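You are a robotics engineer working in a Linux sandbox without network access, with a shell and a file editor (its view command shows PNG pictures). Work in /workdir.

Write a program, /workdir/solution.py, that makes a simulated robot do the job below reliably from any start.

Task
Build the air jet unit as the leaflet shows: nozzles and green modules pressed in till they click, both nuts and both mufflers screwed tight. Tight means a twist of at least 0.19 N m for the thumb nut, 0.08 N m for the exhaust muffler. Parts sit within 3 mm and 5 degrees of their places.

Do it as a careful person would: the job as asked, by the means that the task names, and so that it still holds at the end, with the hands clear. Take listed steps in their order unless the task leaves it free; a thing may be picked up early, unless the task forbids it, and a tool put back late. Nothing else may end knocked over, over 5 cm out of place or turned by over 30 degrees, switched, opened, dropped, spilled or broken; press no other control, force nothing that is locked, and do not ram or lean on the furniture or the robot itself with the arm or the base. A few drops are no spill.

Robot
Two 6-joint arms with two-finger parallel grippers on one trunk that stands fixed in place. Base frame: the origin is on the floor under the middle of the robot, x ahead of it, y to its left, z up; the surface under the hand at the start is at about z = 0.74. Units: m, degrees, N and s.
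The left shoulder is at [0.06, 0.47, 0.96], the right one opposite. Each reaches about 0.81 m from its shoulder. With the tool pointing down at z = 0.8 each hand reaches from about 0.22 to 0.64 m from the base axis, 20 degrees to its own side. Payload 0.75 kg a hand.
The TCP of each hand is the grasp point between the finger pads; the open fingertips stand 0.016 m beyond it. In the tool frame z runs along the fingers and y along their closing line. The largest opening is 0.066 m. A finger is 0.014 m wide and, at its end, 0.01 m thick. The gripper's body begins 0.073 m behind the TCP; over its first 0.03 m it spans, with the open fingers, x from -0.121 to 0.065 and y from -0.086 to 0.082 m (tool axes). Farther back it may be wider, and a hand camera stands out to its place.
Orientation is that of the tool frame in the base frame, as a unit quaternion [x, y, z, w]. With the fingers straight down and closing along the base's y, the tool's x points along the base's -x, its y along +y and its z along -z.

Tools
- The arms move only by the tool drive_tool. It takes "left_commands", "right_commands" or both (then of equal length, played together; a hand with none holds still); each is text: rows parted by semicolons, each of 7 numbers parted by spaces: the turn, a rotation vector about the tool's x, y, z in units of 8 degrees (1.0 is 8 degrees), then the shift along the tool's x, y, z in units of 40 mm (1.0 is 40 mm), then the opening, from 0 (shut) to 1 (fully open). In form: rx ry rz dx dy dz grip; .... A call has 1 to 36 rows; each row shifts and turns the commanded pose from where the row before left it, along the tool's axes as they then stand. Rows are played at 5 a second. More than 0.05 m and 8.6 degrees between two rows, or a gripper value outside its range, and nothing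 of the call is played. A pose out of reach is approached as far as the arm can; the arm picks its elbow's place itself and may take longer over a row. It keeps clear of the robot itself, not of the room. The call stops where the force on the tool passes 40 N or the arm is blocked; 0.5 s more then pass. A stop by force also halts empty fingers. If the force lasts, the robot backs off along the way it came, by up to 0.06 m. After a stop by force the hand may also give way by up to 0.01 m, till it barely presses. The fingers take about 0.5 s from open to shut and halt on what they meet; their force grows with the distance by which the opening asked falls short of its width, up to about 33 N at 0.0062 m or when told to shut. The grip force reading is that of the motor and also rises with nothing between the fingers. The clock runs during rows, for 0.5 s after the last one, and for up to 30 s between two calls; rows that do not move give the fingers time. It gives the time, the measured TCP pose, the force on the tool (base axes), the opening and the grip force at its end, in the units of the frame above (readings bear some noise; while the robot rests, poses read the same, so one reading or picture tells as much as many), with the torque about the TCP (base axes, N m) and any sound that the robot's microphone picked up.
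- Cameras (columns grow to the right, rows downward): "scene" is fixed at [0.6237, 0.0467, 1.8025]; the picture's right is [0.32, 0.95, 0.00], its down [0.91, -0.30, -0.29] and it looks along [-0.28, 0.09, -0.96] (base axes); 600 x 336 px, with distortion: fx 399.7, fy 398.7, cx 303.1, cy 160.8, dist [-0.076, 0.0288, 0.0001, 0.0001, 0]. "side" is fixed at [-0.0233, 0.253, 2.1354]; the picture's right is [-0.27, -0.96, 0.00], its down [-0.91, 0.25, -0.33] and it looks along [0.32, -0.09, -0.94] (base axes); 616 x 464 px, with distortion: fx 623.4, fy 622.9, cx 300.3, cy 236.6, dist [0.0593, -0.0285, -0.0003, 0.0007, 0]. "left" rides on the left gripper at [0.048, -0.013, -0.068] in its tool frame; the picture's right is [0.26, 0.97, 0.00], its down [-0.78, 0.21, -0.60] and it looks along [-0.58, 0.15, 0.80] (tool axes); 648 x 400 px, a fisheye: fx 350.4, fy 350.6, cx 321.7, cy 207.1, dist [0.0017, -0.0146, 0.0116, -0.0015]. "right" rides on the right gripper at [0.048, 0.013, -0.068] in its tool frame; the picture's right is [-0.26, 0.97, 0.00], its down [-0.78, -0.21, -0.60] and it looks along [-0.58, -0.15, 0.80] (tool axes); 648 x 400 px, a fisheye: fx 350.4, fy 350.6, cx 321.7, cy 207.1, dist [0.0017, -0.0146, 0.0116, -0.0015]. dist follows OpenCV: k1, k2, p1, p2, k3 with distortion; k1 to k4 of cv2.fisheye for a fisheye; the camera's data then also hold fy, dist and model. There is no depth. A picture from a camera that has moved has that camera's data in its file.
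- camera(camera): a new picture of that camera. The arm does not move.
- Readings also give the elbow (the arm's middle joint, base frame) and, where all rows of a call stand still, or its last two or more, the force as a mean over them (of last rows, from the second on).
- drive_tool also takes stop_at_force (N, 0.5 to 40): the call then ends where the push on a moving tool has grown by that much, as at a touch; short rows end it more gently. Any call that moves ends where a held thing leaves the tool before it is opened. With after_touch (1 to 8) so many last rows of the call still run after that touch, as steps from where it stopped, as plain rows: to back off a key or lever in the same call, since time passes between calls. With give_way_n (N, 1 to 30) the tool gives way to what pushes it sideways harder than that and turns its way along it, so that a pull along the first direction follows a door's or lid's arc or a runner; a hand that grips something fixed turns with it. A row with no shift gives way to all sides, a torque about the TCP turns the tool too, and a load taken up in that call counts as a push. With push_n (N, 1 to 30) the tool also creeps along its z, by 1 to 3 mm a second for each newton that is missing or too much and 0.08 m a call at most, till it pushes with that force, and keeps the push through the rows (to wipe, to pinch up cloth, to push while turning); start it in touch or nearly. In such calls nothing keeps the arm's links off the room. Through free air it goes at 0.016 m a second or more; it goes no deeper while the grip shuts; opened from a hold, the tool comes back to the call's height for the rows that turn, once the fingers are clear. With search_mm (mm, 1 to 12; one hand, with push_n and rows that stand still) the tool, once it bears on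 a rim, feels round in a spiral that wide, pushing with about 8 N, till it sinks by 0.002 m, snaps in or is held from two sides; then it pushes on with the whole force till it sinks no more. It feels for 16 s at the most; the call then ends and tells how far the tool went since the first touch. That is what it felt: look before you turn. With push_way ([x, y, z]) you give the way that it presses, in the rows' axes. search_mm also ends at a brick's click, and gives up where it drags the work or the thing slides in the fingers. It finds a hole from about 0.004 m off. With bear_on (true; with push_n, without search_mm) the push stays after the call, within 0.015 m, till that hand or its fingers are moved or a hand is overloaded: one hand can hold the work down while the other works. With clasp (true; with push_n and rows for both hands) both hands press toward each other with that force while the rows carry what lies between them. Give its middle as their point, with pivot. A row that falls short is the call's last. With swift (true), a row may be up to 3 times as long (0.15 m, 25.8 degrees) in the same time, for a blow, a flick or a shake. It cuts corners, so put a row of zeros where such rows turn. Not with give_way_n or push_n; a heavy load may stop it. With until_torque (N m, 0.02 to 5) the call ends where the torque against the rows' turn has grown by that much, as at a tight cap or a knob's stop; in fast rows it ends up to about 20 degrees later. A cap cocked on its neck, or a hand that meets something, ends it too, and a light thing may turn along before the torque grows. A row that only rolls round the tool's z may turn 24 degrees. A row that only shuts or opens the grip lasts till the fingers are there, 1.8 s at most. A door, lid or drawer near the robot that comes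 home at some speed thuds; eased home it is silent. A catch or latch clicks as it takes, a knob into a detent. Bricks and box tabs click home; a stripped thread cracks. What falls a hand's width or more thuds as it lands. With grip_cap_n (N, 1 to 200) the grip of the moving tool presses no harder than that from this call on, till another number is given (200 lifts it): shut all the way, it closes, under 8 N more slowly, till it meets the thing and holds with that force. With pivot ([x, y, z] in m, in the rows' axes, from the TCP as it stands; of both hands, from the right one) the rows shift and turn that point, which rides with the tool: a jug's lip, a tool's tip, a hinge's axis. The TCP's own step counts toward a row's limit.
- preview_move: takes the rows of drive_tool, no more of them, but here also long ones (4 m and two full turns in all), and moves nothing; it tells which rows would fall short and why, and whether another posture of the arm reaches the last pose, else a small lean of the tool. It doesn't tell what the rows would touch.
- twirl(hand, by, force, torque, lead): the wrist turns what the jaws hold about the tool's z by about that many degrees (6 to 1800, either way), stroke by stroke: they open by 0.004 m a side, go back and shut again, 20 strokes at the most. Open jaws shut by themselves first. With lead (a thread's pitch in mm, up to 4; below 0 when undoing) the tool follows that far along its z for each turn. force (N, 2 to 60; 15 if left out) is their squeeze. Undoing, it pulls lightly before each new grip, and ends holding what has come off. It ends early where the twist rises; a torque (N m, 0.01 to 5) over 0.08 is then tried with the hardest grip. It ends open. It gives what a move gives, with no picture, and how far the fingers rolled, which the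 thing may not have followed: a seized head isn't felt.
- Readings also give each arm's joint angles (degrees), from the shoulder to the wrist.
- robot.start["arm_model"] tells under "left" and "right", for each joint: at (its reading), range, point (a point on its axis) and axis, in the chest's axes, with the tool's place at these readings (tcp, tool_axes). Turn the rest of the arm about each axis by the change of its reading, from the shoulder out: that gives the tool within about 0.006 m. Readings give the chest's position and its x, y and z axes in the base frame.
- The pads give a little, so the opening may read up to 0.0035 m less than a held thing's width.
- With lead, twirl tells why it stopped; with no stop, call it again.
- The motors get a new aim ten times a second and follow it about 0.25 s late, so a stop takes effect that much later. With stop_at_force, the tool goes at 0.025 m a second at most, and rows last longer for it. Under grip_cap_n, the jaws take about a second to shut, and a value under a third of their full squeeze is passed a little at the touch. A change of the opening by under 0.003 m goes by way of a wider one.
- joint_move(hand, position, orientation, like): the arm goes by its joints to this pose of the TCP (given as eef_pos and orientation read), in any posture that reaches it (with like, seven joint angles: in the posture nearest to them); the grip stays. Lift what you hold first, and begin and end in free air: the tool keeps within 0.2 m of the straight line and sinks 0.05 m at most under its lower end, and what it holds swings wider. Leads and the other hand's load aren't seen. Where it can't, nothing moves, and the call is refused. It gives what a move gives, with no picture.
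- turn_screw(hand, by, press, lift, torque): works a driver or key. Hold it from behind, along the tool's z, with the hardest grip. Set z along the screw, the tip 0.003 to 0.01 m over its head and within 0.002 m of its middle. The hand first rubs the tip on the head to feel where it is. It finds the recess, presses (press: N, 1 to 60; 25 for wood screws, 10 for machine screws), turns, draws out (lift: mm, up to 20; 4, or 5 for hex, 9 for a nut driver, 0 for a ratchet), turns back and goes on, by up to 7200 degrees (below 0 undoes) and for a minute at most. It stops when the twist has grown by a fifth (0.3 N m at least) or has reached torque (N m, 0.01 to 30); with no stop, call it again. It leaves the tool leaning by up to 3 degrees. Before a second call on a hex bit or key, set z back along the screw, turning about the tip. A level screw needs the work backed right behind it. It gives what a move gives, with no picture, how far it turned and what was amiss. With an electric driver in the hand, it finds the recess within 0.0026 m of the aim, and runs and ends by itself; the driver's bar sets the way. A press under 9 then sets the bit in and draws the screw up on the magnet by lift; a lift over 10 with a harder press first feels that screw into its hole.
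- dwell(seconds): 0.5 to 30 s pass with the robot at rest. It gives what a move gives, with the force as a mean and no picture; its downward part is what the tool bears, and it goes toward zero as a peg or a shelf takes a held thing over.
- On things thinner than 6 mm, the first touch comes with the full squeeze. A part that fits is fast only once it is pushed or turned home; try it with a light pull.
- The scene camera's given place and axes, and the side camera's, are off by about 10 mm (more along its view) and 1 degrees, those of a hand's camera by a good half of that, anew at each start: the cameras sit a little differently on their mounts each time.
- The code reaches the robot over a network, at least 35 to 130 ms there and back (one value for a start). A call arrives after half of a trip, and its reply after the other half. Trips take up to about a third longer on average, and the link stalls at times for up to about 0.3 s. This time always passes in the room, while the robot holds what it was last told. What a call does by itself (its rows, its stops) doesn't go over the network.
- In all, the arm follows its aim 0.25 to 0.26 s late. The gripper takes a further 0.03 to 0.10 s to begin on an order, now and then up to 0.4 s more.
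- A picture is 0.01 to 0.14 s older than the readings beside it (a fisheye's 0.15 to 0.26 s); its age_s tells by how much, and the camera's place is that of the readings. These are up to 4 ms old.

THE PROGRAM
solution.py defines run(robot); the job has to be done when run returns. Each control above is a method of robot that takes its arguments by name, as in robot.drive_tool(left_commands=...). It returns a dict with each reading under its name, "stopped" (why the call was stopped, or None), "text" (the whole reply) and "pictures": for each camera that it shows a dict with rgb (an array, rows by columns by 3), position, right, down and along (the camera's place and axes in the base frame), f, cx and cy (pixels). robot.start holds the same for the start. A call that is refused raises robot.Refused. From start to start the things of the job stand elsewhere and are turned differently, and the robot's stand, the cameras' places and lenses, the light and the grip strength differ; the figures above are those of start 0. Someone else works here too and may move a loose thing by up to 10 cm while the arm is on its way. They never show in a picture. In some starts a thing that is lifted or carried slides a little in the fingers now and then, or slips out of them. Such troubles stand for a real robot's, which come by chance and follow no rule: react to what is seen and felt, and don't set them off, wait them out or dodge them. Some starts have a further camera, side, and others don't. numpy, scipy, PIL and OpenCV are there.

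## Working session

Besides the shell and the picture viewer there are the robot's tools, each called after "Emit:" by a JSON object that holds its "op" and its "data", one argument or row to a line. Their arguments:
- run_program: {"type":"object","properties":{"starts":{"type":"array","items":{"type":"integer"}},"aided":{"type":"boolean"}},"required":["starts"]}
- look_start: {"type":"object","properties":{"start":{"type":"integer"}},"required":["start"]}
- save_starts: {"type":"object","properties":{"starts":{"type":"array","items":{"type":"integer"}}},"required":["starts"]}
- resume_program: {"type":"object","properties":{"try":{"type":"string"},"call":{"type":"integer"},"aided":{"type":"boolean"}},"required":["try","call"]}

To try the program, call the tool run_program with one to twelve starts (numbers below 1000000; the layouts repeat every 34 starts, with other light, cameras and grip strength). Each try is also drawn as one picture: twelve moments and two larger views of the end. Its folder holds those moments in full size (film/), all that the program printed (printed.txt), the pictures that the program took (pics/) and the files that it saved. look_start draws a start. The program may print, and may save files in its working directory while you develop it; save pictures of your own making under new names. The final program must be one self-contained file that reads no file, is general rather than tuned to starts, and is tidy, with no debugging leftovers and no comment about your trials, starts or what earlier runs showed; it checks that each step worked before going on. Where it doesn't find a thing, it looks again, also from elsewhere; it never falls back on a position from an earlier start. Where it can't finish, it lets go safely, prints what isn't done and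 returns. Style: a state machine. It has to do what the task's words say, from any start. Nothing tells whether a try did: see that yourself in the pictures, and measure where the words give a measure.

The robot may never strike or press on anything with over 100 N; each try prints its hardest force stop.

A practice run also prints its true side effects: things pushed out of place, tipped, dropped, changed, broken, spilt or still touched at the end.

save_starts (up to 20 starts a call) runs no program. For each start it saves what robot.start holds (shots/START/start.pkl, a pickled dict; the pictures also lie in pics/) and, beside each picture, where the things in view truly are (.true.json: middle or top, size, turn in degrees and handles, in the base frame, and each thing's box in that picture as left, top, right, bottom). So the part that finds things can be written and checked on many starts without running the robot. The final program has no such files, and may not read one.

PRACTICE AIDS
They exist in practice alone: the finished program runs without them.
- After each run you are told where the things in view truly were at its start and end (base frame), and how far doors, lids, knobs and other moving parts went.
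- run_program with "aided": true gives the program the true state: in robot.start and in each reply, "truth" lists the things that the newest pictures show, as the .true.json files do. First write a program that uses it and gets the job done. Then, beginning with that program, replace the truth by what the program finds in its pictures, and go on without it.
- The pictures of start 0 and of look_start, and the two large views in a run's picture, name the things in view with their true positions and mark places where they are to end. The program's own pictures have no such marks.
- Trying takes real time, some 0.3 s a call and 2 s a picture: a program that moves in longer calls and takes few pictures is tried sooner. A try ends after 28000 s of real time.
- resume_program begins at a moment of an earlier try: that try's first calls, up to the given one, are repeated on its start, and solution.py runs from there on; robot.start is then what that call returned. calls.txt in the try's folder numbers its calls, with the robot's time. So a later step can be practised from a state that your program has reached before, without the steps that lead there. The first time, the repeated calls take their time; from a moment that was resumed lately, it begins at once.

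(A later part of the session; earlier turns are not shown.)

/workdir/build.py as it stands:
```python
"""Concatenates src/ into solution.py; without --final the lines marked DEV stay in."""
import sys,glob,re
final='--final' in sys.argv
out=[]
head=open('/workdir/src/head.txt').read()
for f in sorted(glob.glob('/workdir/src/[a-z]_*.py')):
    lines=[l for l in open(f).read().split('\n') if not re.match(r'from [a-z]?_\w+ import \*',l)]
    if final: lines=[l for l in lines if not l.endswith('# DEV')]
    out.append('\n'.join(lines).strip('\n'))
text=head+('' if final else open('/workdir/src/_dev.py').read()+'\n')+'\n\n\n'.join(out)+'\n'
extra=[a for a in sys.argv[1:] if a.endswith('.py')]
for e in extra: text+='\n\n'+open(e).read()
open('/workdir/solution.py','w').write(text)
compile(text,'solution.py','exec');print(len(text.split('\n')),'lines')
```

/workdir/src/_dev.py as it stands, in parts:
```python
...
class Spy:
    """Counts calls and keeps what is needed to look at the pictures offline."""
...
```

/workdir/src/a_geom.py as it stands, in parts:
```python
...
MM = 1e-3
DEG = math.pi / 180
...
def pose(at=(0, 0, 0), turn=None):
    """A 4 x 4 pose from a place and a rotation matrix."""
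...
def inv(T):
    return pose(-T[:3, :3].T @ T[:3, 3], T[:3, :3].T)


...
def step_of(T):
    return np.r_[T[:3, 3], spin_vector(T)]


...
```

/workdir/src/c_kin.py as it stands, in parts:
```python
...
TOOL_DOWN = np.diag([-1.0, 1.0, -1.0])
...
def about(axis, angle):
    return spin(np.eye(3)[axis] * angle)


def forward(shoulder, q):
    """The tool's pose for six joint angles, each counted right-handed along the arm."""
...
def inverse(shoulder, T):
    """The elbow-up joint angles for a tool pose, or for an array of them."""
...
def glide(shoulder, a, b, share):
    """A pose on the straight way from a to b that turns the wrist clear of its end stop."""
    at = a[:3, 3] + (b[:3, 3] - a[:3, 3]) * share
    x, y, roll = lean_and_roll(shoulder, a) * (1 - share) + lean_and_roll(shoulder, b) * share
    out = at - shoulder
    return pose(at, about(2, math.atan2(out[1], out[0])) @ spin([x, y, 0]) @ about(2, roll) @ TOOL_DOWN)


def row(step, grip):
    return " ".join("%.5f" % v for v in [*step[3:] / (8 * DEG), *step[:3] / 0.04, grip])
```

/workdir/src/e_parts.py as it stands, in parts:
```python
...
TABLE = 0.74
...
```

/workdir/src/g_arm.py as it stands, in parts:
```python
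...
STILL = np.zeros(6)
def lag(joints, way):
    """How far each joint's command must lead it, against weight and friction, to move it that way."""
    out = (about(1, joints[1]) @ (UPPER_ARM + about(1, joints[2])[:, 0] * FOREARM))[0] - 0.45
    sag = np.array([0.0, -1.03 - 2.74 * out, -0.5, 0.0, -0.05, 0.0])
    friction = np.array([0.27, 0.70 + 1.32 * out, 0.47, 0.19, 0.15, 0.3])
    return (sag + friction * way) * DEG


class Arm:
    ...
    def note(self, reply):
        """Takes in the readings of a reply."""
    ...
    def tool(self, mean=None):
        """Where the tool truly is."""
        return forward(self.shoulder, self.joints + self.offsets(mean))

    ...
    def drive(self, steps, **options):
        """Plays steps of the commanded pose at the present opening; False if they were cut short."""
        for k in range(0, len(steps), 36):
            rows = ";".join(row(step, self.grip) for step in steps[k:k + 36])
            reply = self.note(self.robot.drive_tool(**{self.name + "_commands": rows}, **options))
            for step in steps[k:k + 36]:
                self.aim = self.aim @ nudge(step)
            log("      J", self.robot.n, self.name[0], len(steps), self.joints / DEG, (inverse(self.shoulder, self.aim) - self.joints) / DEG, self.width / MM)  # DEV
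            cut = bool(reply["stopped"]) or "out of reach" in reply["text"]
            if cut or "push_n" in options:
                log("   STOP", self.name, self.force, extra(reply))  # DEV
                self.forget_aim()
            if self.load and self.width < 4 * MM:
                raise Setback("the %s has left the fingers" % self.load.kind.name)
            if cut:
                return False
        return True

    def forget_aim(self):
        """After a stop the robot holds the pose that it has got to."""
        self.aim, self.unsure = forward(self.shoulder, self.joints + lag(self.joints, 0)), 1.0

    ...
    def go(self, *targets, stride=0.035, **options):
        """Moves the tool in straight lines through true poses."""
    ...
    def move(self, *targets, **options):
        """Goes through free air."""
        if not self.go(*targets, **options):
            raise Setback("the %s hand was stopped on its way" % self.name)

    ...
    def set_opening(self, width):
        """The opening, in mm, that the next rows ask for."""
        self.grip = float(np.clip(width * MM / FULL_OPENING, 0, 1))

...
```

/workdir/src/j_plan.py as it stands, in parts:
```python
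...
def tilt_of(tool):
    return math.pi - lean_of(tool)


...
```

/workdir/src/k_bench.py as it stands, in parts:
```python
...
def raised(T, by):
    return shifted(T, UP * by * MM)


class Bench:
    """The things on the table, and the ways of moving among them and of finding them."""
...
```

View /workdir/v/a.png

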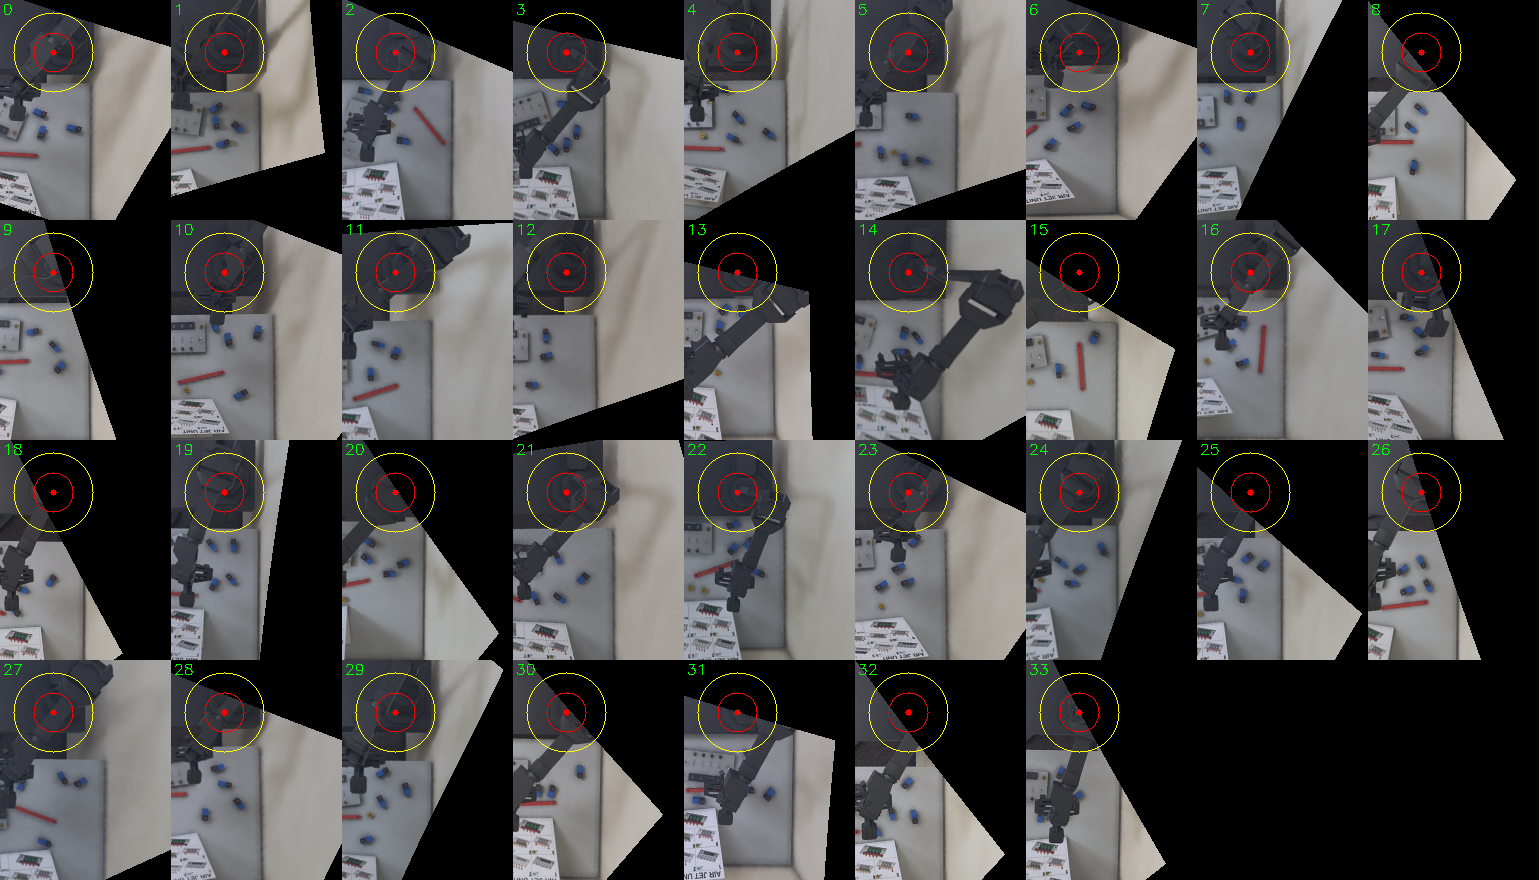

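```bash
cd /workdir && cat > /tmp/x1.py <<'EOF'

def run(robot):
    robot = Spy(robot); robot.Refused = robot.r.Refused
    b = Bench(robot); L, R = b.arms
    def prev(arm, T):
        a = arm.read; rows = []
        for k in range(12):
            rows.append(row(step_of(inv(glide(arm.shoulder, a, T, k / 12)) @ glide(arm.shoulder, a, T, (k + 1) / 12)), 1))
        r = robot.preview_move(**{arm.name + "_commands": ";".join(rows)})
        return r["text"][:150].replace("\n", " ")
    def parkpose(arm, az, r, z, roll=0):
        f = about(2, -az * DEG * arm.side); return pose(arm.shoulder + f @ [r, 0, z], f @ about(2, roll * DEG) @ TOOL_DOWN)
    R.move(parkpose(R, 60, .26, 0), rest=2)
    for az, r, z, roll in ((75, .26, -.02, 0), (82, .26, -.02, 0), (90, .26, -.02, 0), (90, .25, -.05, 0), (90, .25, -.04, 90), (90, .25, -.04, -90), (90, .25, -.04, 150), (100, .25, -.04, 0), (90,.3,-.04,0)):
        T = parkpose(L, az, r, z, roll); print(az, r, z, roll, np.round(inverse(L.shoulder, T)[1] / DEG), prev(L, T))
    def st(tag): print(tag, np.round(L.read[:3, 3] / MM, 1), "tilt", np.round(tilt_of(L.read) / DEG, 1), np.round(L.joints / DEG, 2), L.force, extra(L.reply)[:200])
    f = about(2, -20 * DEG); T = pose((0.30, 0.56, TABLE + 0.022), f @ TOOL_DOWN)
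    L.set_opening(0)
    for variant in ("none", "relief", "joint", "search+joint"):
        L.move(raised(T, 60), rest=2); L.move(raised(T, 12), rest=2); st("hover")
        L.drive([STILL] * 3, push_n=7, **(dict(search_mm=3) if "search" in variant else {})); st("push")
        if variant == "relief": L.drive([STILL] * 8, push_n=1); st("relief")
        if "joint" in variant:
            A = forward(L.shoulder, L.joints + lag(L.joints, 0))
            try:
                L.note(robot.joint_move(hand="left", position=[float(v) for v in A[:3, 3]], orientation=[float(v) for v in Rotation.from_matrix(A[:3, :3]).as_quat()], like=L.reply["left_joint angles"])); st("joint"); L.aim = A
            except robot.Refused as e: print("refused", e)
        L.drive([STILL] * 2); st("still")
        L.unsure = 0; a = L.read; L.go(raised(L.tool(), 40), stride=0.012, rest=3, free=False); print(variant, "moved", np.round((L.read - a)[:3, 3] / MM, 1), "lead", np.round((inverse(L.shoulder, L.aim) - L.joints) / DEG, 2))
        L.forget_aim()
    print("t", robot.t)
EOF
python3 build.py /tmp/x1.py
```

```text
1932 lines
```

Emit:
{"op": "run_program", "data": {
  "starts": [5]
}}

```text
start 5: the program ran to its end; ended at 58 s after 33 calls; force stops 0; side effects: none; picture: runs/016_start5/film.png
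truly, at the start (base frame, m): valve manifold middle [0.367, 0.185, 0.773], turned -89.0 degrees; solenoid valve middle [0.59, 0.523, 0.756], turned -14.0 degrees; solenoid valve middle [0.374, 0.47, 0.756], turned -5.0 degrees; solenoid valve middle [0.553, 0.317, 0.756], turned 96.0 degrees; solenoid valve middle [0.586, 0.434, 0.756], turned 100.0 degrees; clamp bar middle [0.535, 0.107, 0.745], turned -77.0 degrees; driver module middle [0.347, -0.005, 0.764], turned -98.0 degrees; air nozzle middle [0.401, -0.013, 0.763], turned 172.0 degrees; driver module middle [0.341, -0.051, 0.764], turned -98.0 degrees; air nozzle middle [0.395, -0.058, 0.763], turned 172.0 degrees; driver module middle [0.334, -0.097, 0.764], turned -98.0 degrees; air nozzle middle [0.389, -0.104, 0.763], turned 172.0 degrees; driver module middle [0.328, -0.142, 0.764], turned -98.0 degrees; air nozzle middle [0.383, -0.15, 0.763], turned 172.0 degrees; thumb nut middle [0.551, 0.385, 0.748], turned -78.0 degrees; exhaust muffler middle [0.448, -0.042, 0.765], turned 172.0 degrees
truly, at the end (base frame, m): valve manifold middle [0.367, 0.185, 0.773], turned -89.0 degrees; solenoid valve middle [0.59, 0.523, 0.756], turned -14.0 degrees; solenoid valve middle [0.374, 0.47, 0.756], turned -5.0 degrees; solenoid valve middle [0.553, 0.317, 0.756], turned 96.0 degrees; solenoid valve middle [0.586, 0.434, 0.756], turned 100.0 degrees; clamp bar middle [0.535, 0.107, 0.745], turned -77.0 degrees; driver module middle [0.347, -0.005, 0.764], turned -98.0 degrees; air nozzle middle [0.401, -0.013, 0.763], turned 172.0 degrees; driver module middle [0.341, -0.051, 0.764], turned -98.0 degrees; air nozzle middle [0.395, -0.058, 0.763], turned 172.0 degrees; driver module middle [0.334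, -0.097, 0.764], turned -98.0 degrees; air nozzle middle [0.389, -0.104, 0.763], turned 172.0 degrees; driver module middle [0.328, -0.142, 0.764], turned -98.0 degrees; air nozzle middle [0.383, -0.15, 0.763], turned 172.0 degrees; thumb nut middle [0.551, 0.385, 0.748], turned -78.0 degrees; exhaust muffler middle [0.448, -0.042, 0.765], turned 172.0 degrees
75 0.26 -0.02 0 -14.0 every row is in reach
82 0.26 -0.02 0 -14.0 every row is in reach
90 0.26 -0.02 0 -14.0 every row is in reach
90 0.25 -0.05 0 -12.0 every row is in reach
90 0.25 -0.04 90 -13.0 every row is in reach
90 0.25 -0.04 -90 -13.0 every row is in reach
90 0.25 -0.04 150 -13.0 every row is in reach
100 0.25 -0.04 0 -13.0 every row is in reach
90 0.3 -0.04 0 -4.0 every row is in reach
hover [299.3 561.3 773. ] tilt 0.3 [20.66 12.17 51.12  0.7  26.78 40.07] [-0.2 -0.6  0.9] 
push [299.3 561.1 767.5] tilt 0.3 [20.62 13.37 51.18  0.73 25.53 39.99] [ 0.7 -0.3  1.8] 
still [299.2 561.  767.4] tilt 0.3 [20.6  13.38 51.21  0.73 25.49 39.98] [ 0.2 -0.7  1.5] 
none moved [-3.1 -0.5 37.4] lead [-0.19 -1.31 -1.29 -0.09  0.23 -0.08]
hover [298.9 559.7 772.9] tilt 0.2 [20.72 12.05 51.41 -0.35 26.51 41.55] [ 1.1 -0.5  2.3] 
push [298.8 559.7 767.2] tilt 0.2 [20.73 13.3  51.47 -0.37 25.19 41.57] [0.8 0.6 1.8] 
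relief [298.6 559.9 764. ] tilt 0.2 [20.79 14.   51.51 -0.38 24.45 41.64] [0.  0.4 0.8] 
still [298.4 559.9 763.9] tilt 0.2 [20.8  14.   51.55 -0.38 24.41 41.66] [ 0.5 -0.3  1.5] 
relief moved [-2.4 -1.2 37.9] lead [ 0.06 -1.32 -1.11 -0.   -0.04  0.06]
hover [300.5 558.5 772.2] tilt 0.3 [20.39 12.28 51.26 -0.48 26.32 40.75] [ 0.9 -0.4  0.6] 
push [300.4 558.7 766.4] tilt 0.3 [20.47 13.61 51.2  -0.6  25.21 40.94] [ 1.2 -1.2  1.1] 
joint [300.4 558.8 766.1] tilt 0.3 [20.49 13.68 51.19 -0.6  25.15 40.96] [-0.9 -0.8  0.8] 
still [300.6 558.9 766.2] tilt 0.3 [20.47 13.63 51.26 -0.51 24.98 40.85] [-1.2  0.4  0. ] 
joint moved [ 1.5  0.1 40.4] lead [ 0.01 -0.97 -0.8   0.21  0.15 -0.16]
hover [301.6 560.3 772.7] tilt 0.1 [20.44 12.38 50.85  0.22 26.71 40.52] [ 0.9 -0.2  1.2] 
push [302.4 560.7 755.9] tilt 0.2 [20.38 16.16 50.76  0.5  22.96 40.78] [2.8 0.9 6.3] the left tool went since the first touch: [0.0003, 0.0002, 0.0]
joint [302.3 560.7 756. ] tilt 0.2 [20.39 16.13 50.78  0.5  22.97 40.79] [-2.3 -0.7  2.9] 
still [302.4 560.7 756. ] tilt 0.1 [20.46 16.16 50.72  0.25 23.07 41.09] [-3.  -1.2  1.8] 
search+joint moved [ 1.6  0.9 39.9] lead [-0.   -1.07 -0.82 -0.15  0.38  0.26]
t 57.9
```

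```bash
cd /workdir && ls && wc -l src/* && cat build.py && cat src/head.txt src/_dev.py src/a_geom.py
```

```text
__pycache__
build.py
exp.py
pics
probe.py
runs
shots
solution.py
src
start0
tools
v
      0 src/__pycache__
     40 src/_dev.py
    148 src/a_geom.py
    218 src/b_vision.py
     75 src/c_kin.py
     56 src/d_hand.py
     57 src/e_parts.py
     84 src/f_world.py
    181 src/g_arm.py
     65 src/h_sight.py
      5 src/head.txt
    134 src/i_find.py
    188 src/j_plan.py
    195 src/k_bench.py
    463 src/l_job.py
   1909 totalwc: src/__pycache__: Is a directory
```

```bash
cd /workdir && cat src/l_job.py
```

```text
from k_bench import *


# ------------------------------------------------------------------ the job

Task = namedtuple("Task", "action kind seat")
MOST_SETBACKS = 8
SQUEEZE = {NUT.name: 200, MUFFLER.name: 24}


def leaflet():
    """The leaflet's steps. The nuts go down loosely, then tight by turns, so that the bar stays level."""
    tasks = []
    for kind in (NOZZLE, VALVE, BAR, NUT, MODULE, MUFFLER):
        seats = [seat for other, seat in UNIT_SEATS if other is kind]
        tasks += [Task("fit", kind, seat) for seat in seats]
        if kind is NUT:
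            tasks += [Task("run down", kind, seat) for seat in seats[:1]]
            tasks += [Task("tighten", kind, seat) for seat in seats[::-1] + seats[1:]]
        elif kind is MUFFLER:
            tasks += [Task("tighten", kind, seat) for seat in seats[::-1]]
    return tasks


class Job:
    """The state machine: each state does one step, checks it, and returns the next state."""

    def __init__(self, robot):
        self.robot, self.bench, self.tasks = robot, Bench(robot), leaflet()
        self.unit = Thing(self.bench.belief, MANIFOLD, [])
        self.tray = Thing(self.bench.belief, TRAY, [Part(kind, at) for kind, at in TRAY_SEATS])
        self.ready, self.setbacks, self.why = False, 0, None
        self.arm = self.bench.arms[0]
        self.thing = self.part = self.grasp = self.twin = self.place = self.lost = None

    def run(self):
        state = self.survey
        while state:
            log("STATE", state.__name__, "call", self.robot.n, "t", self.robot.t, *([self.task.action, self.task.kind.name] if self.tasks else []))  # DEV
            try:
                state = state()
            except (Setback, self.robot.Refused) as why:
                say("SETBACK call", self.robot.n, state.__name__, why)  # DEV
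                self.why, self.setbacks = str(why), self.setbacks + 1
                if state == self.give_up:
                    break
                state = self.recover if self.setbacks <= MOST_SETBACKS else self.give_up

    @property
    def task(self):
        return self.tasks[0]

    def task_done(self):
        self.tasks.pop(0)
        self.setbacks = 0
        return self.choose

    def route(self, but=None):
        kind, at = self.task.kind, self.unit.at()
        ledges = [at @ ledge for ledge in UNIT_LEDGES] if kind.name not in (VALVE.name, BAR.name) else []
        return Route(self.bench.arms, self.bench.room(but), kind, at @ self.task.seat, np.array(self.bench.stands() + ledges))

    def spare_parts(self, kind):
        return [(thing, part) for thing in self.bench.things for part in thing.parts if part.kind is kind and not part.seated]

    def seated_part(self, seat):
        return next(part for part in self.unit.parts if part.seated and norm((part.at - seat)[:2, 3]) < 4 * MM
                    and part.kind is self.task.kind)

    def height(self):
        """How far, in mm, the held part is above the place that it is brought to."""
        return (self.arm.load_at() - self.unit.at() @ self.place)[2, 3] / MM

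    def holding_at(self, height):
        """The tool's pose that holds the part so many mm above the place that it is brought to."""
        return raised(self.unit.at() @ self.place, height) @ inv(self.arm.load.at)

    def look_at_unit(self):
        """Sees the manifold and what the hand holds in one picture."""
        picture = self.bench.look(self.arm, self.unit)
        if picture is None:
            self.lost = self.unit
            raise Setback("the manifold is not where it was")
        if self.arm.load:
            observe_load(self.arm, picture, self.bench.bodies())
        return picture

    # -- getting to know the bench

    def survey(self):
        self.bench.things.clear()
        self.bench.look_down()
        for thing in (self.unit, self.tray):
            if not self.bench.find(thing):
                raise Setback("the %s was not found" % thing.kind.name)
        return self.calibrate

    def calibrate(self):
        if not self.bench.calibrate():
            raise Setback("the pictures of the manifold and the tray disagree")
        self.bench.register_overview()
        self.ready = True
        return self.take_stock

    def take_stock(self):
        for task in self.tasks:
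            if task.action == "fit" and not any(task.kind is kind for kind, _ in TRAY_SEATS):
                self.bench.find(Thing(self.bench.belief, task.kind))
        dump(self)  # DEV
        return self.choose

    def search(self):
        thing, self.lost = self.lost, None
        if not (self.bench.find(thing, thing.at()) if thing else self.bench.find(Thing(self.bench.belief, self.task.kind))):
            raise Setback("the %s was not found" % (thing or self.task).kind.name)
        return self.carry if self.arm.load else self.choose

    # -- taking a part

    def choose(self):
        if not self.tasks:
            return self.inspect
        if self.task.action != "fit":
            return self.screw
        spares = self.spare_parts(self.task.kind)
        if not spares:
            return self.search
        plans = []
        for thing, part in sorted(spares, key=lambda pair: norm((pair[0].at() @ pair[1].at)[:3, 3] - self.bench.arms[0].shoulder)):
            plans.append((*self.route(but=part).pick(thing.at() @ part.at), thing, part))
            if plans[-1][0] < 4:
                break
        price, self.arm, self.grasp, self.twin, self.thing, self.part = min(plans, key=lambda plan: plan[0])
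        log("   pick", price, self.arm.name, "tilt", tilt_of(self.grasp.at) / DEG, "across", self.grasp.across, self.gripping()[:3, 3] / MM)  # DEV
        if price == np.inf:
            raise Setback("no hand can take a " + self.task.kind.name)
        return self.approach

    def gripping(self):
        return self.thing.at() @ self.part.at @ self.twin @ self.grasp.at

    def approach(self):
        arm, planned = self.arm, self.gripping()
        arm.set_opening(self.grasp.across + PICK_PLAY)
        self.bench.travel(arm, raised(planned, 35))
        picture = self.bench.look(arm, self.thing)
        if picture is None:
            self.lost = self.thing
            raise Setback("the %s is not where it was" % self.thing.kind.name)
        if not self.thing.single:
            seen = observe_part(arm, picture, self.part.kind, self.thing.at() @ self.part.at,
                                self.bench.bodies(but=self.part), spread_of((0.7, 0.7, 0.2), (0.5, 0.5, 2)))
            if seen is not None:
                self.part.at = inv(self.thing.at()) @ seen
        moved = step_of(inv(planned) @ self.gripping())
        return self.choose if norm(moved[:3]) > 6 * MM or norm(moved[3:]) > 6 * DEG else self.grip

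    def grip(self):
        arm, part, target = self.arm, self.part, self.gripping()
        if norm(arm.miss(target)[:2]) > 2.5 * MM:
            arm.move(raised(target, 30))
        arm.move(raised(target, 1), stride=0.012, stop_at_force=18)
        arm.settle(target, within=(1.2, 1.3, 1.5))
        self.bench.overview_fresh = False
        if not arm.shut_on(self.grasp.across):
            if arm.width < 4 * MM and not self.thing.single and self.setbacks > 1:
                self.thing.parts.remove(part)
            raise Setback("the fingers did not get the " + part.kind.name)
        at = inv(arm.tool()) @ self.thing.at() @ part.at @ self.twin
        at[1, 3] = inv(self.grasp.at)[1, 3]
        arm.load = Load(part.kind, at, at)
        self.thing.parts.remove(part)
        if self.thing.single:
            self.bench.things.remove(self.thing)
        return self.lift

    def lift(self):
        arm, start = self.arm, self.arm.tool()
        arm.move(raised(start, 4), raised(start, 8), raised(start, 12), raised(start, 16), raised(start, 45), rest=2)
        observe_load(arm, arm.shoot(), self.bench.bodies())
        return self.carry

    def carry(self):
        arm, grasp = self.arm, self.grasp
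        slid = step_of(grasp.at @ arm.load.at)
        if norm(slid[:3]) > 3 * MM or norm(slid[3:]) > 5 * DEG:
            log("   slid", slid / np.repeat([MM, DEG], 3))  # DEV
            grasp = self.grasp = grasp._replace(at=inv(arm.load.at))
        price, place, final = self.route().drop(arm, grasp)
        log("   drop", price, place[:3, 3] / MM, final)  # DEV
        if price == np.inf:
            raise Setback("there is no place for the " + arm.load.kind.name)
        self.place = inv(self.unit.at()) @ place
        return self.align if final else self.set_down

    # -- putting it down

    def lower(self, goal):
        """Lowers the held part in short stages, so that it never presses hard; False if it is held up."""
        aim = self.height()
        while aim > goal + 0.1:
            aim = max(aim - 4.5, goal)
            self.arm.go(raised(self.arm.tool(), aim - self.height()), stride=0.0025, free=False)
            log("   lower", aim, self.height(), self.arm.force)  # DEV
            if self.height() > aim + 2.5:
                return False
        return True

    def let_go(self):
        arm = self.arm
        arm.open_to(self.grasp.across + DROP_PLAY + 2)
        arm.forget_aim()
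        arm.move(raised(arm.tool(), 40), stride=0.012, rest=2)

    def set_down(self):
        arm, kind, on_unit = self.arm, self.task.kind, self.place[2, 3] > 0.01
        self.bench.travel(arm, self.holding_at(20))
        if on_unit:
            self.look_at_unit()
        else:
            observe_load(arm, arm.shoot(), self.bench.bodies())
        arm.move(self.holding_at(5), stride=0.005, stop_at_force=18)
        arm.settle(self.holding_at(4), arm.load.at[:3, 3], within=(2, 1.5, 3), tries=4)
        self.lower(-2)
        if self.height() > 3.5:
            self.bench.avoided.append(Body([rod(0, 0, 0, 30, 50, None)], self.unit.at() @ self.place))
            raise Setback("something is in the way of the " + kind.name)
        at = arm.load_at()
        at = flat(*at[:2, 3], TABLE + self.place[2, 3], yaw_of(at))
        self.let_go()
        if on_unit:
            self.unit.parts.append(Part(kind, inv(self.unit.at()) @ at))
            return self.choose
        thing = Thing(self.bench.belief, kind)
        thing.put(at, 1.5, 2)
        self.bench.things.append(thing)
        if self.bench.look(arm, thing) is None:
            self.lost = thing
            raise Setback("the %s did not stay where it was put" % kind.name)
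        return self.choose

    def align(self):
        arm, rim = self.arm, self.task.kind.rim
        self.bench.travel(arm, self.holding_at(rim + 12))
        self.look_at_unit()
        arm.move(self.holding_at(rim + 3), stride=0.005)
        within = (0.6 if self.task.kind.fastening == "rest" else 0.9, 1.8, 0.2 if self.task.kind is BAR else 1.0)
        for _ in range(3):
            arm.settle(self.holding_at(rim + 2.5), arm.load.at[:3, 3], within)
            arm.drive([STILL])
            self.look_at_unit()
            miss = arm.miss(self.holding_at(rim + 2.5), arm.load.at[:3, 3])
            log("   aligned", miss / np.repeat([MM, DEG], 3))  # DEV
            if norm(miss[:2]) < (within[0] + 0.4) * MM and abs(miss[5]) < 1.5 * within[2] * DEG:
                break
        return {"click": self.click, "rest": self.sink, "thread": self.start_thread}[self.task.kind.fastening]

    def press(self, force, search=None):
        """Pushes the held part straight down, feeling for the mouth; True if it is heard to snap in."""
        way = [float(v) for v in -self.arm.tool()[2, :3]]
        self.arm.drive([STILL] * 3, push_n=force, push_way=way, **({"search_mm": search} if search else {}))
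        log("   pressed", force, self.height())  # DEV
        return any(sound in line for line in self.arm.reply["text"].splitlines() if "heard" in line for sound in ("snap", "click"))

    def click(self):
        for force in (20, 28):
            if self.press(force, 3):
                return self.release
            self.look_at_unit()
            if self.height() > self.task.kind.rim - 3:
                break
        if self.height() < 0.8:
            return self.release
        raise Setback("the %s did not click in" % self.task.kind.name)

    def sink(self):
        kind = self.task.kind
        for search in (3, 4, None):
            self.lower(-1)
            if self.height() < kind.entry + 1.5:
                break
            if search is None:
                raise Setback("the %s did not go in" % kind.name)
            self.press(7, search)
        self.check_entry()
        return self.release

    def check_entry(self):
        kind = self.task.kind
        self.look_at_unit()
        off = step_of(inv(self.unit.at() @ self.place) @ self.arm.load_at())
        log("   sunk", off / np.repeat([MM, DEG], 3))  # DEV
        if norm(off[:2]) > 2.5 * MM or self.height() > kind.entry + 2.5:
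            raise Setback("the %s is beside its seat" % kind.name)

    def start_thread(self):
        """Feels the part into its mouth and gives it a first turn, before it is let go."""
        self.press(7, 4)
        if "it sank" not in self.arm.reply["text"]:
            raise Setback("the %s did not find its thread" % self.task.kind.name)
        self.check_entry()
        arm, at, room = self.arm, self.unit.at() @ self.place, self.bench.room()
        last = max((last for first, last in arcs(arm, room, at, self.grasp) if first == 0), default=0)
        if last:
            self.turn(min(last, 320), until_torque=0.1)
        return self.release

    def release(self):
        kind, seat = self.task.kind, self.task.seat
        self.let_go()
        expected = seat @ spot(0, 0, kind.entry if kind.fastening == "thread" else 0)
        seen = self.see_seated(kind, expected)
        if seen is None:
            self.bench.view(self.arm, (self.unit.at() @ seat)[:3, 3], 0.125, roll=50)
            seen = self.see_seated(kind, expected)
        if seen is None:
            raise Setback("the %s is not in its seat" % kind.name)
        part = Part(kind, seen)
        self.unit.parts.append(part)
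        if kind.fastening == "rest" and not self.in_place(seen, seat):
            raise Setback("the %s does not lie flat in its seat" % kind.name)
        part.at, part.seated = expected, True
        return self.task_done()

    def see_seated(self, kind, expected, but=None):
        """The pose on the manifold in which a new picture shows a part, or None."""
        picture = self.look_at_unit()
        for lift in (0, 5, 10):
            seen = observe_part(self.arm, picture, kind, self.unit.at() @ raised(expected, lift),
                                self.bench.bodies(but=but), spread_of((1, 1, 2), (2, 2, 1.5)))
            if seen is not None:
                return inv(self.unit.at()) @ seen
        return None

    @staticmethod
    def in_place(at, seat):
        off = inv(seat) @ at
        return norm(off[:3, 3]) < 3 * MM and lean_of(off) < 5 * DEG

    # -- screwing

    def turn(self, by, **options):
        """Turns the hand clockwise about the seat's axis, by so many degrees; False if it is stopped."""
        arm, tool = self.arm, self.arm.tool()
        if tilt_of(self.grasp.at) < 4 * DEG:
            count = math.ceil(abs(by) / 24)
            options = options if by > 0 else {}
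            return arm.drive([np.r_[0, 0, 0, 0, 0, by / count * DEG]] * count, **options)
        axis, count = pose((self.unit.at() @ self.task.seat)[:3, 3]), math.ceil(abs(by) / 6)
        return arm.go(*(axis @ spot(0, 0, 0, -by * (k + 1) / count) @ inv(axis) @ tool for k in range(count)), free=False)

    def stroke(self, length):
        """One clockwise stroke, slow once the twist rises: how far it went and the most twist that it met."""
        arm, kind, upright = self.arm, self.task.kind, tilt_of(self.grasp.at) < 4 * DEG
        done, most, creep = 0, 0.0, 0
        while done < length - 3 and most < kind.twist + 0.17:
            before = yaw_of(arm.tool() @ inv(self.grasp.at))
            by = min(length - done, 4 if creep else 10 if done == 0 else 360 if upright else 25)
            free = self.turn(by, **({"until_torque": kind.twist / 2} if by > 10 else {}))
            done += by if free else max(1, (before - yaw_of(arm.tool() @ inv(self.grasp.at)) + 0.2) % (2 * math.pi) / DEG - 11)
            most = max(most, arm.twist)
            creep = 8 if not free or arm.twist > 0.15 else max(creep - 1, 0)
            log("     turn", by, done, free, "twist", arm.twist, arm.force)  # DEV
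        return done, most

    def screw(self):
        kind, seat, part = self.task.kind, self.task.seat, self.seated_part(self.task.seat)
        arm, self.grasp, first, last = plan_strokes(self.bench.arms, self.bench.room(but=part), kind, self.unit.at() @ seat)
        log("   strokes", arm.name, tilt_of(self.grasp.at) / DEG, first, last)  # DEV
        self.arm, opening = arm, self.grasp.across + 10

        def start():
            return self.unit.at() @ part.at @ spot(0, 0, 0, -first) @ self.grasp.at

        arm.set_opening(opening)
        self.bench.travel(arm, raised(start(), 30))
        self.look_at_unit()
        arm.move(raised(start(), 1), stride=0.012, stop_at_force=18)
        self.look_at_unit()
        turns, firm = 0.0, 0
        while True:
            arm.settle(start(), apply(inv(self.grasp.at), (0, 0, (kind.tips + 6) * MM)), within=(1.0, 1.5, 8), tries=4)
            if not arm.shut_on(self.grasp.across, grip_cap_n=SQUEEZE[kind.name]):
                raise Setback("the fingers did not get the " + kind.name)
            done, most = self.stroke(last - first)
            arm.set_opening(opening)
            arm.drive([STILL] * 2, grip_cap_n=200)
            turns, firm = turns + done / 360, firm + (most > kind.twist + 0.11)
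            height = max((part.at - seat)[2, 3] / MM - done / 360, 0)
            part.at = raised(seat, height)
            log("   stroke", done, most, "turns", turns, "height", height)  # DEV
            if most >= kind.twist + 0.17 or firm > 1 or (self.task.action == "run down" and height < 1.6):
                break
            if turns > kind.entry + 6:
                raise Setback("the %s does not get tight" % kind.name)
            self.turn(-done)
        arm.forget_aim()
        arm.move(raised(arm.tool(), 25), stride=0.012, rest=2)
        seen = self.see_seated(kind, part.at, but=part)
        if self.task.action == "tighten":
            if seen is None or not self.in_place(seen, seat):
                raise Setback("the %s is not down in its seat" % kind.name)
            part.at = seat
        return self.task_done()

    # -- troubles and the end

    def recover(self):
        """Frees the hand upward, and takes the job up again where it stands."""
        arm = self.arm
        if arm.load and arm.width < 4 * MM:
            arm.load = None
        if not arm.load and arm.grip < 0.1:
            arm.set_opening(max(arm.width / MM, self.grasp.across if self.grasp else 0) + 10)
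            arm.drive([STILL] * 2, grip_cap_n=200)
        arm.forget_aim()
        arm.move(shifted(arm.tool(), UP * max(TRANSIT - arm.tool()[2, 3], 0)), stride=0.012)
        if not self.ready:
            return self.survey
        return self.search if self.lost else self.carry if arm.load else self.choose

    def inspect(self):
        """A last look at every seat."""
        self.arm = arm = self.bench.arms[0]
        arm.set_opening(66)
        unseen = list(self.unit.parts)
        for x, roll in ((-75, 0), (0, 0), (75, 0), (75, 90), (-75, 90), (-75, -90), (75, -90)):
            picture = self.bench.view(arm, apply(self.unit.at(), (x * MM, 0, 0)), 0.15, roll)
            if not observe(arm, picture, self.unit):
                continue
            for part in list(unseen):
                at = self.unit.at() @ part.at
                seen = observe_part(arm, picture, part.kind, at, self.bench.bodies(but=part), spread_of(1, 1.5))
                if seen is not None and self.in_place(seen, at):
                    unseen.remove(part)
            if not unseen:
                break
        for part in unseen:
            print("Not seen in its seat at the end: a", part.kind.name)
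        return self.finish

    def finish(self):
        for arm in self.bench.arms:
            self.bench.park(arm)
        return None

    def give_up(self):
        """Says what is left, puts down what the hand holds, and clears the bench."""
        print("Stopped, since %s. Not done: %s." % (self.why, ", ".join("%s %s" % (t.action, t.kind.name) for t in self.tasks)))
        arm = self.arm
        if arm.load:
            arm.go(shifted(arm.tool(), UP * (TABLE - arm.load_at()[2, 3])), stride=0.005, stop_at_force=10)
            arm.open_to(self.grasp.across + 10)
        return self.finish() if arm.go(shifted(arm.tool(), UP * 0.06), stride=0.012) else None


def run(robot):
    robot = Spy(robot)  # DEV
    robot.Refused = robot.r.Refused  # DEV
    job = Job(robot)  # DEV
    job.run()  # DEV
    return say("END calls", robot.n, "t", robot.t, "pics", COUNT[0], "left", len(job.tasks))  # DEV
    Job(robot).run()
```

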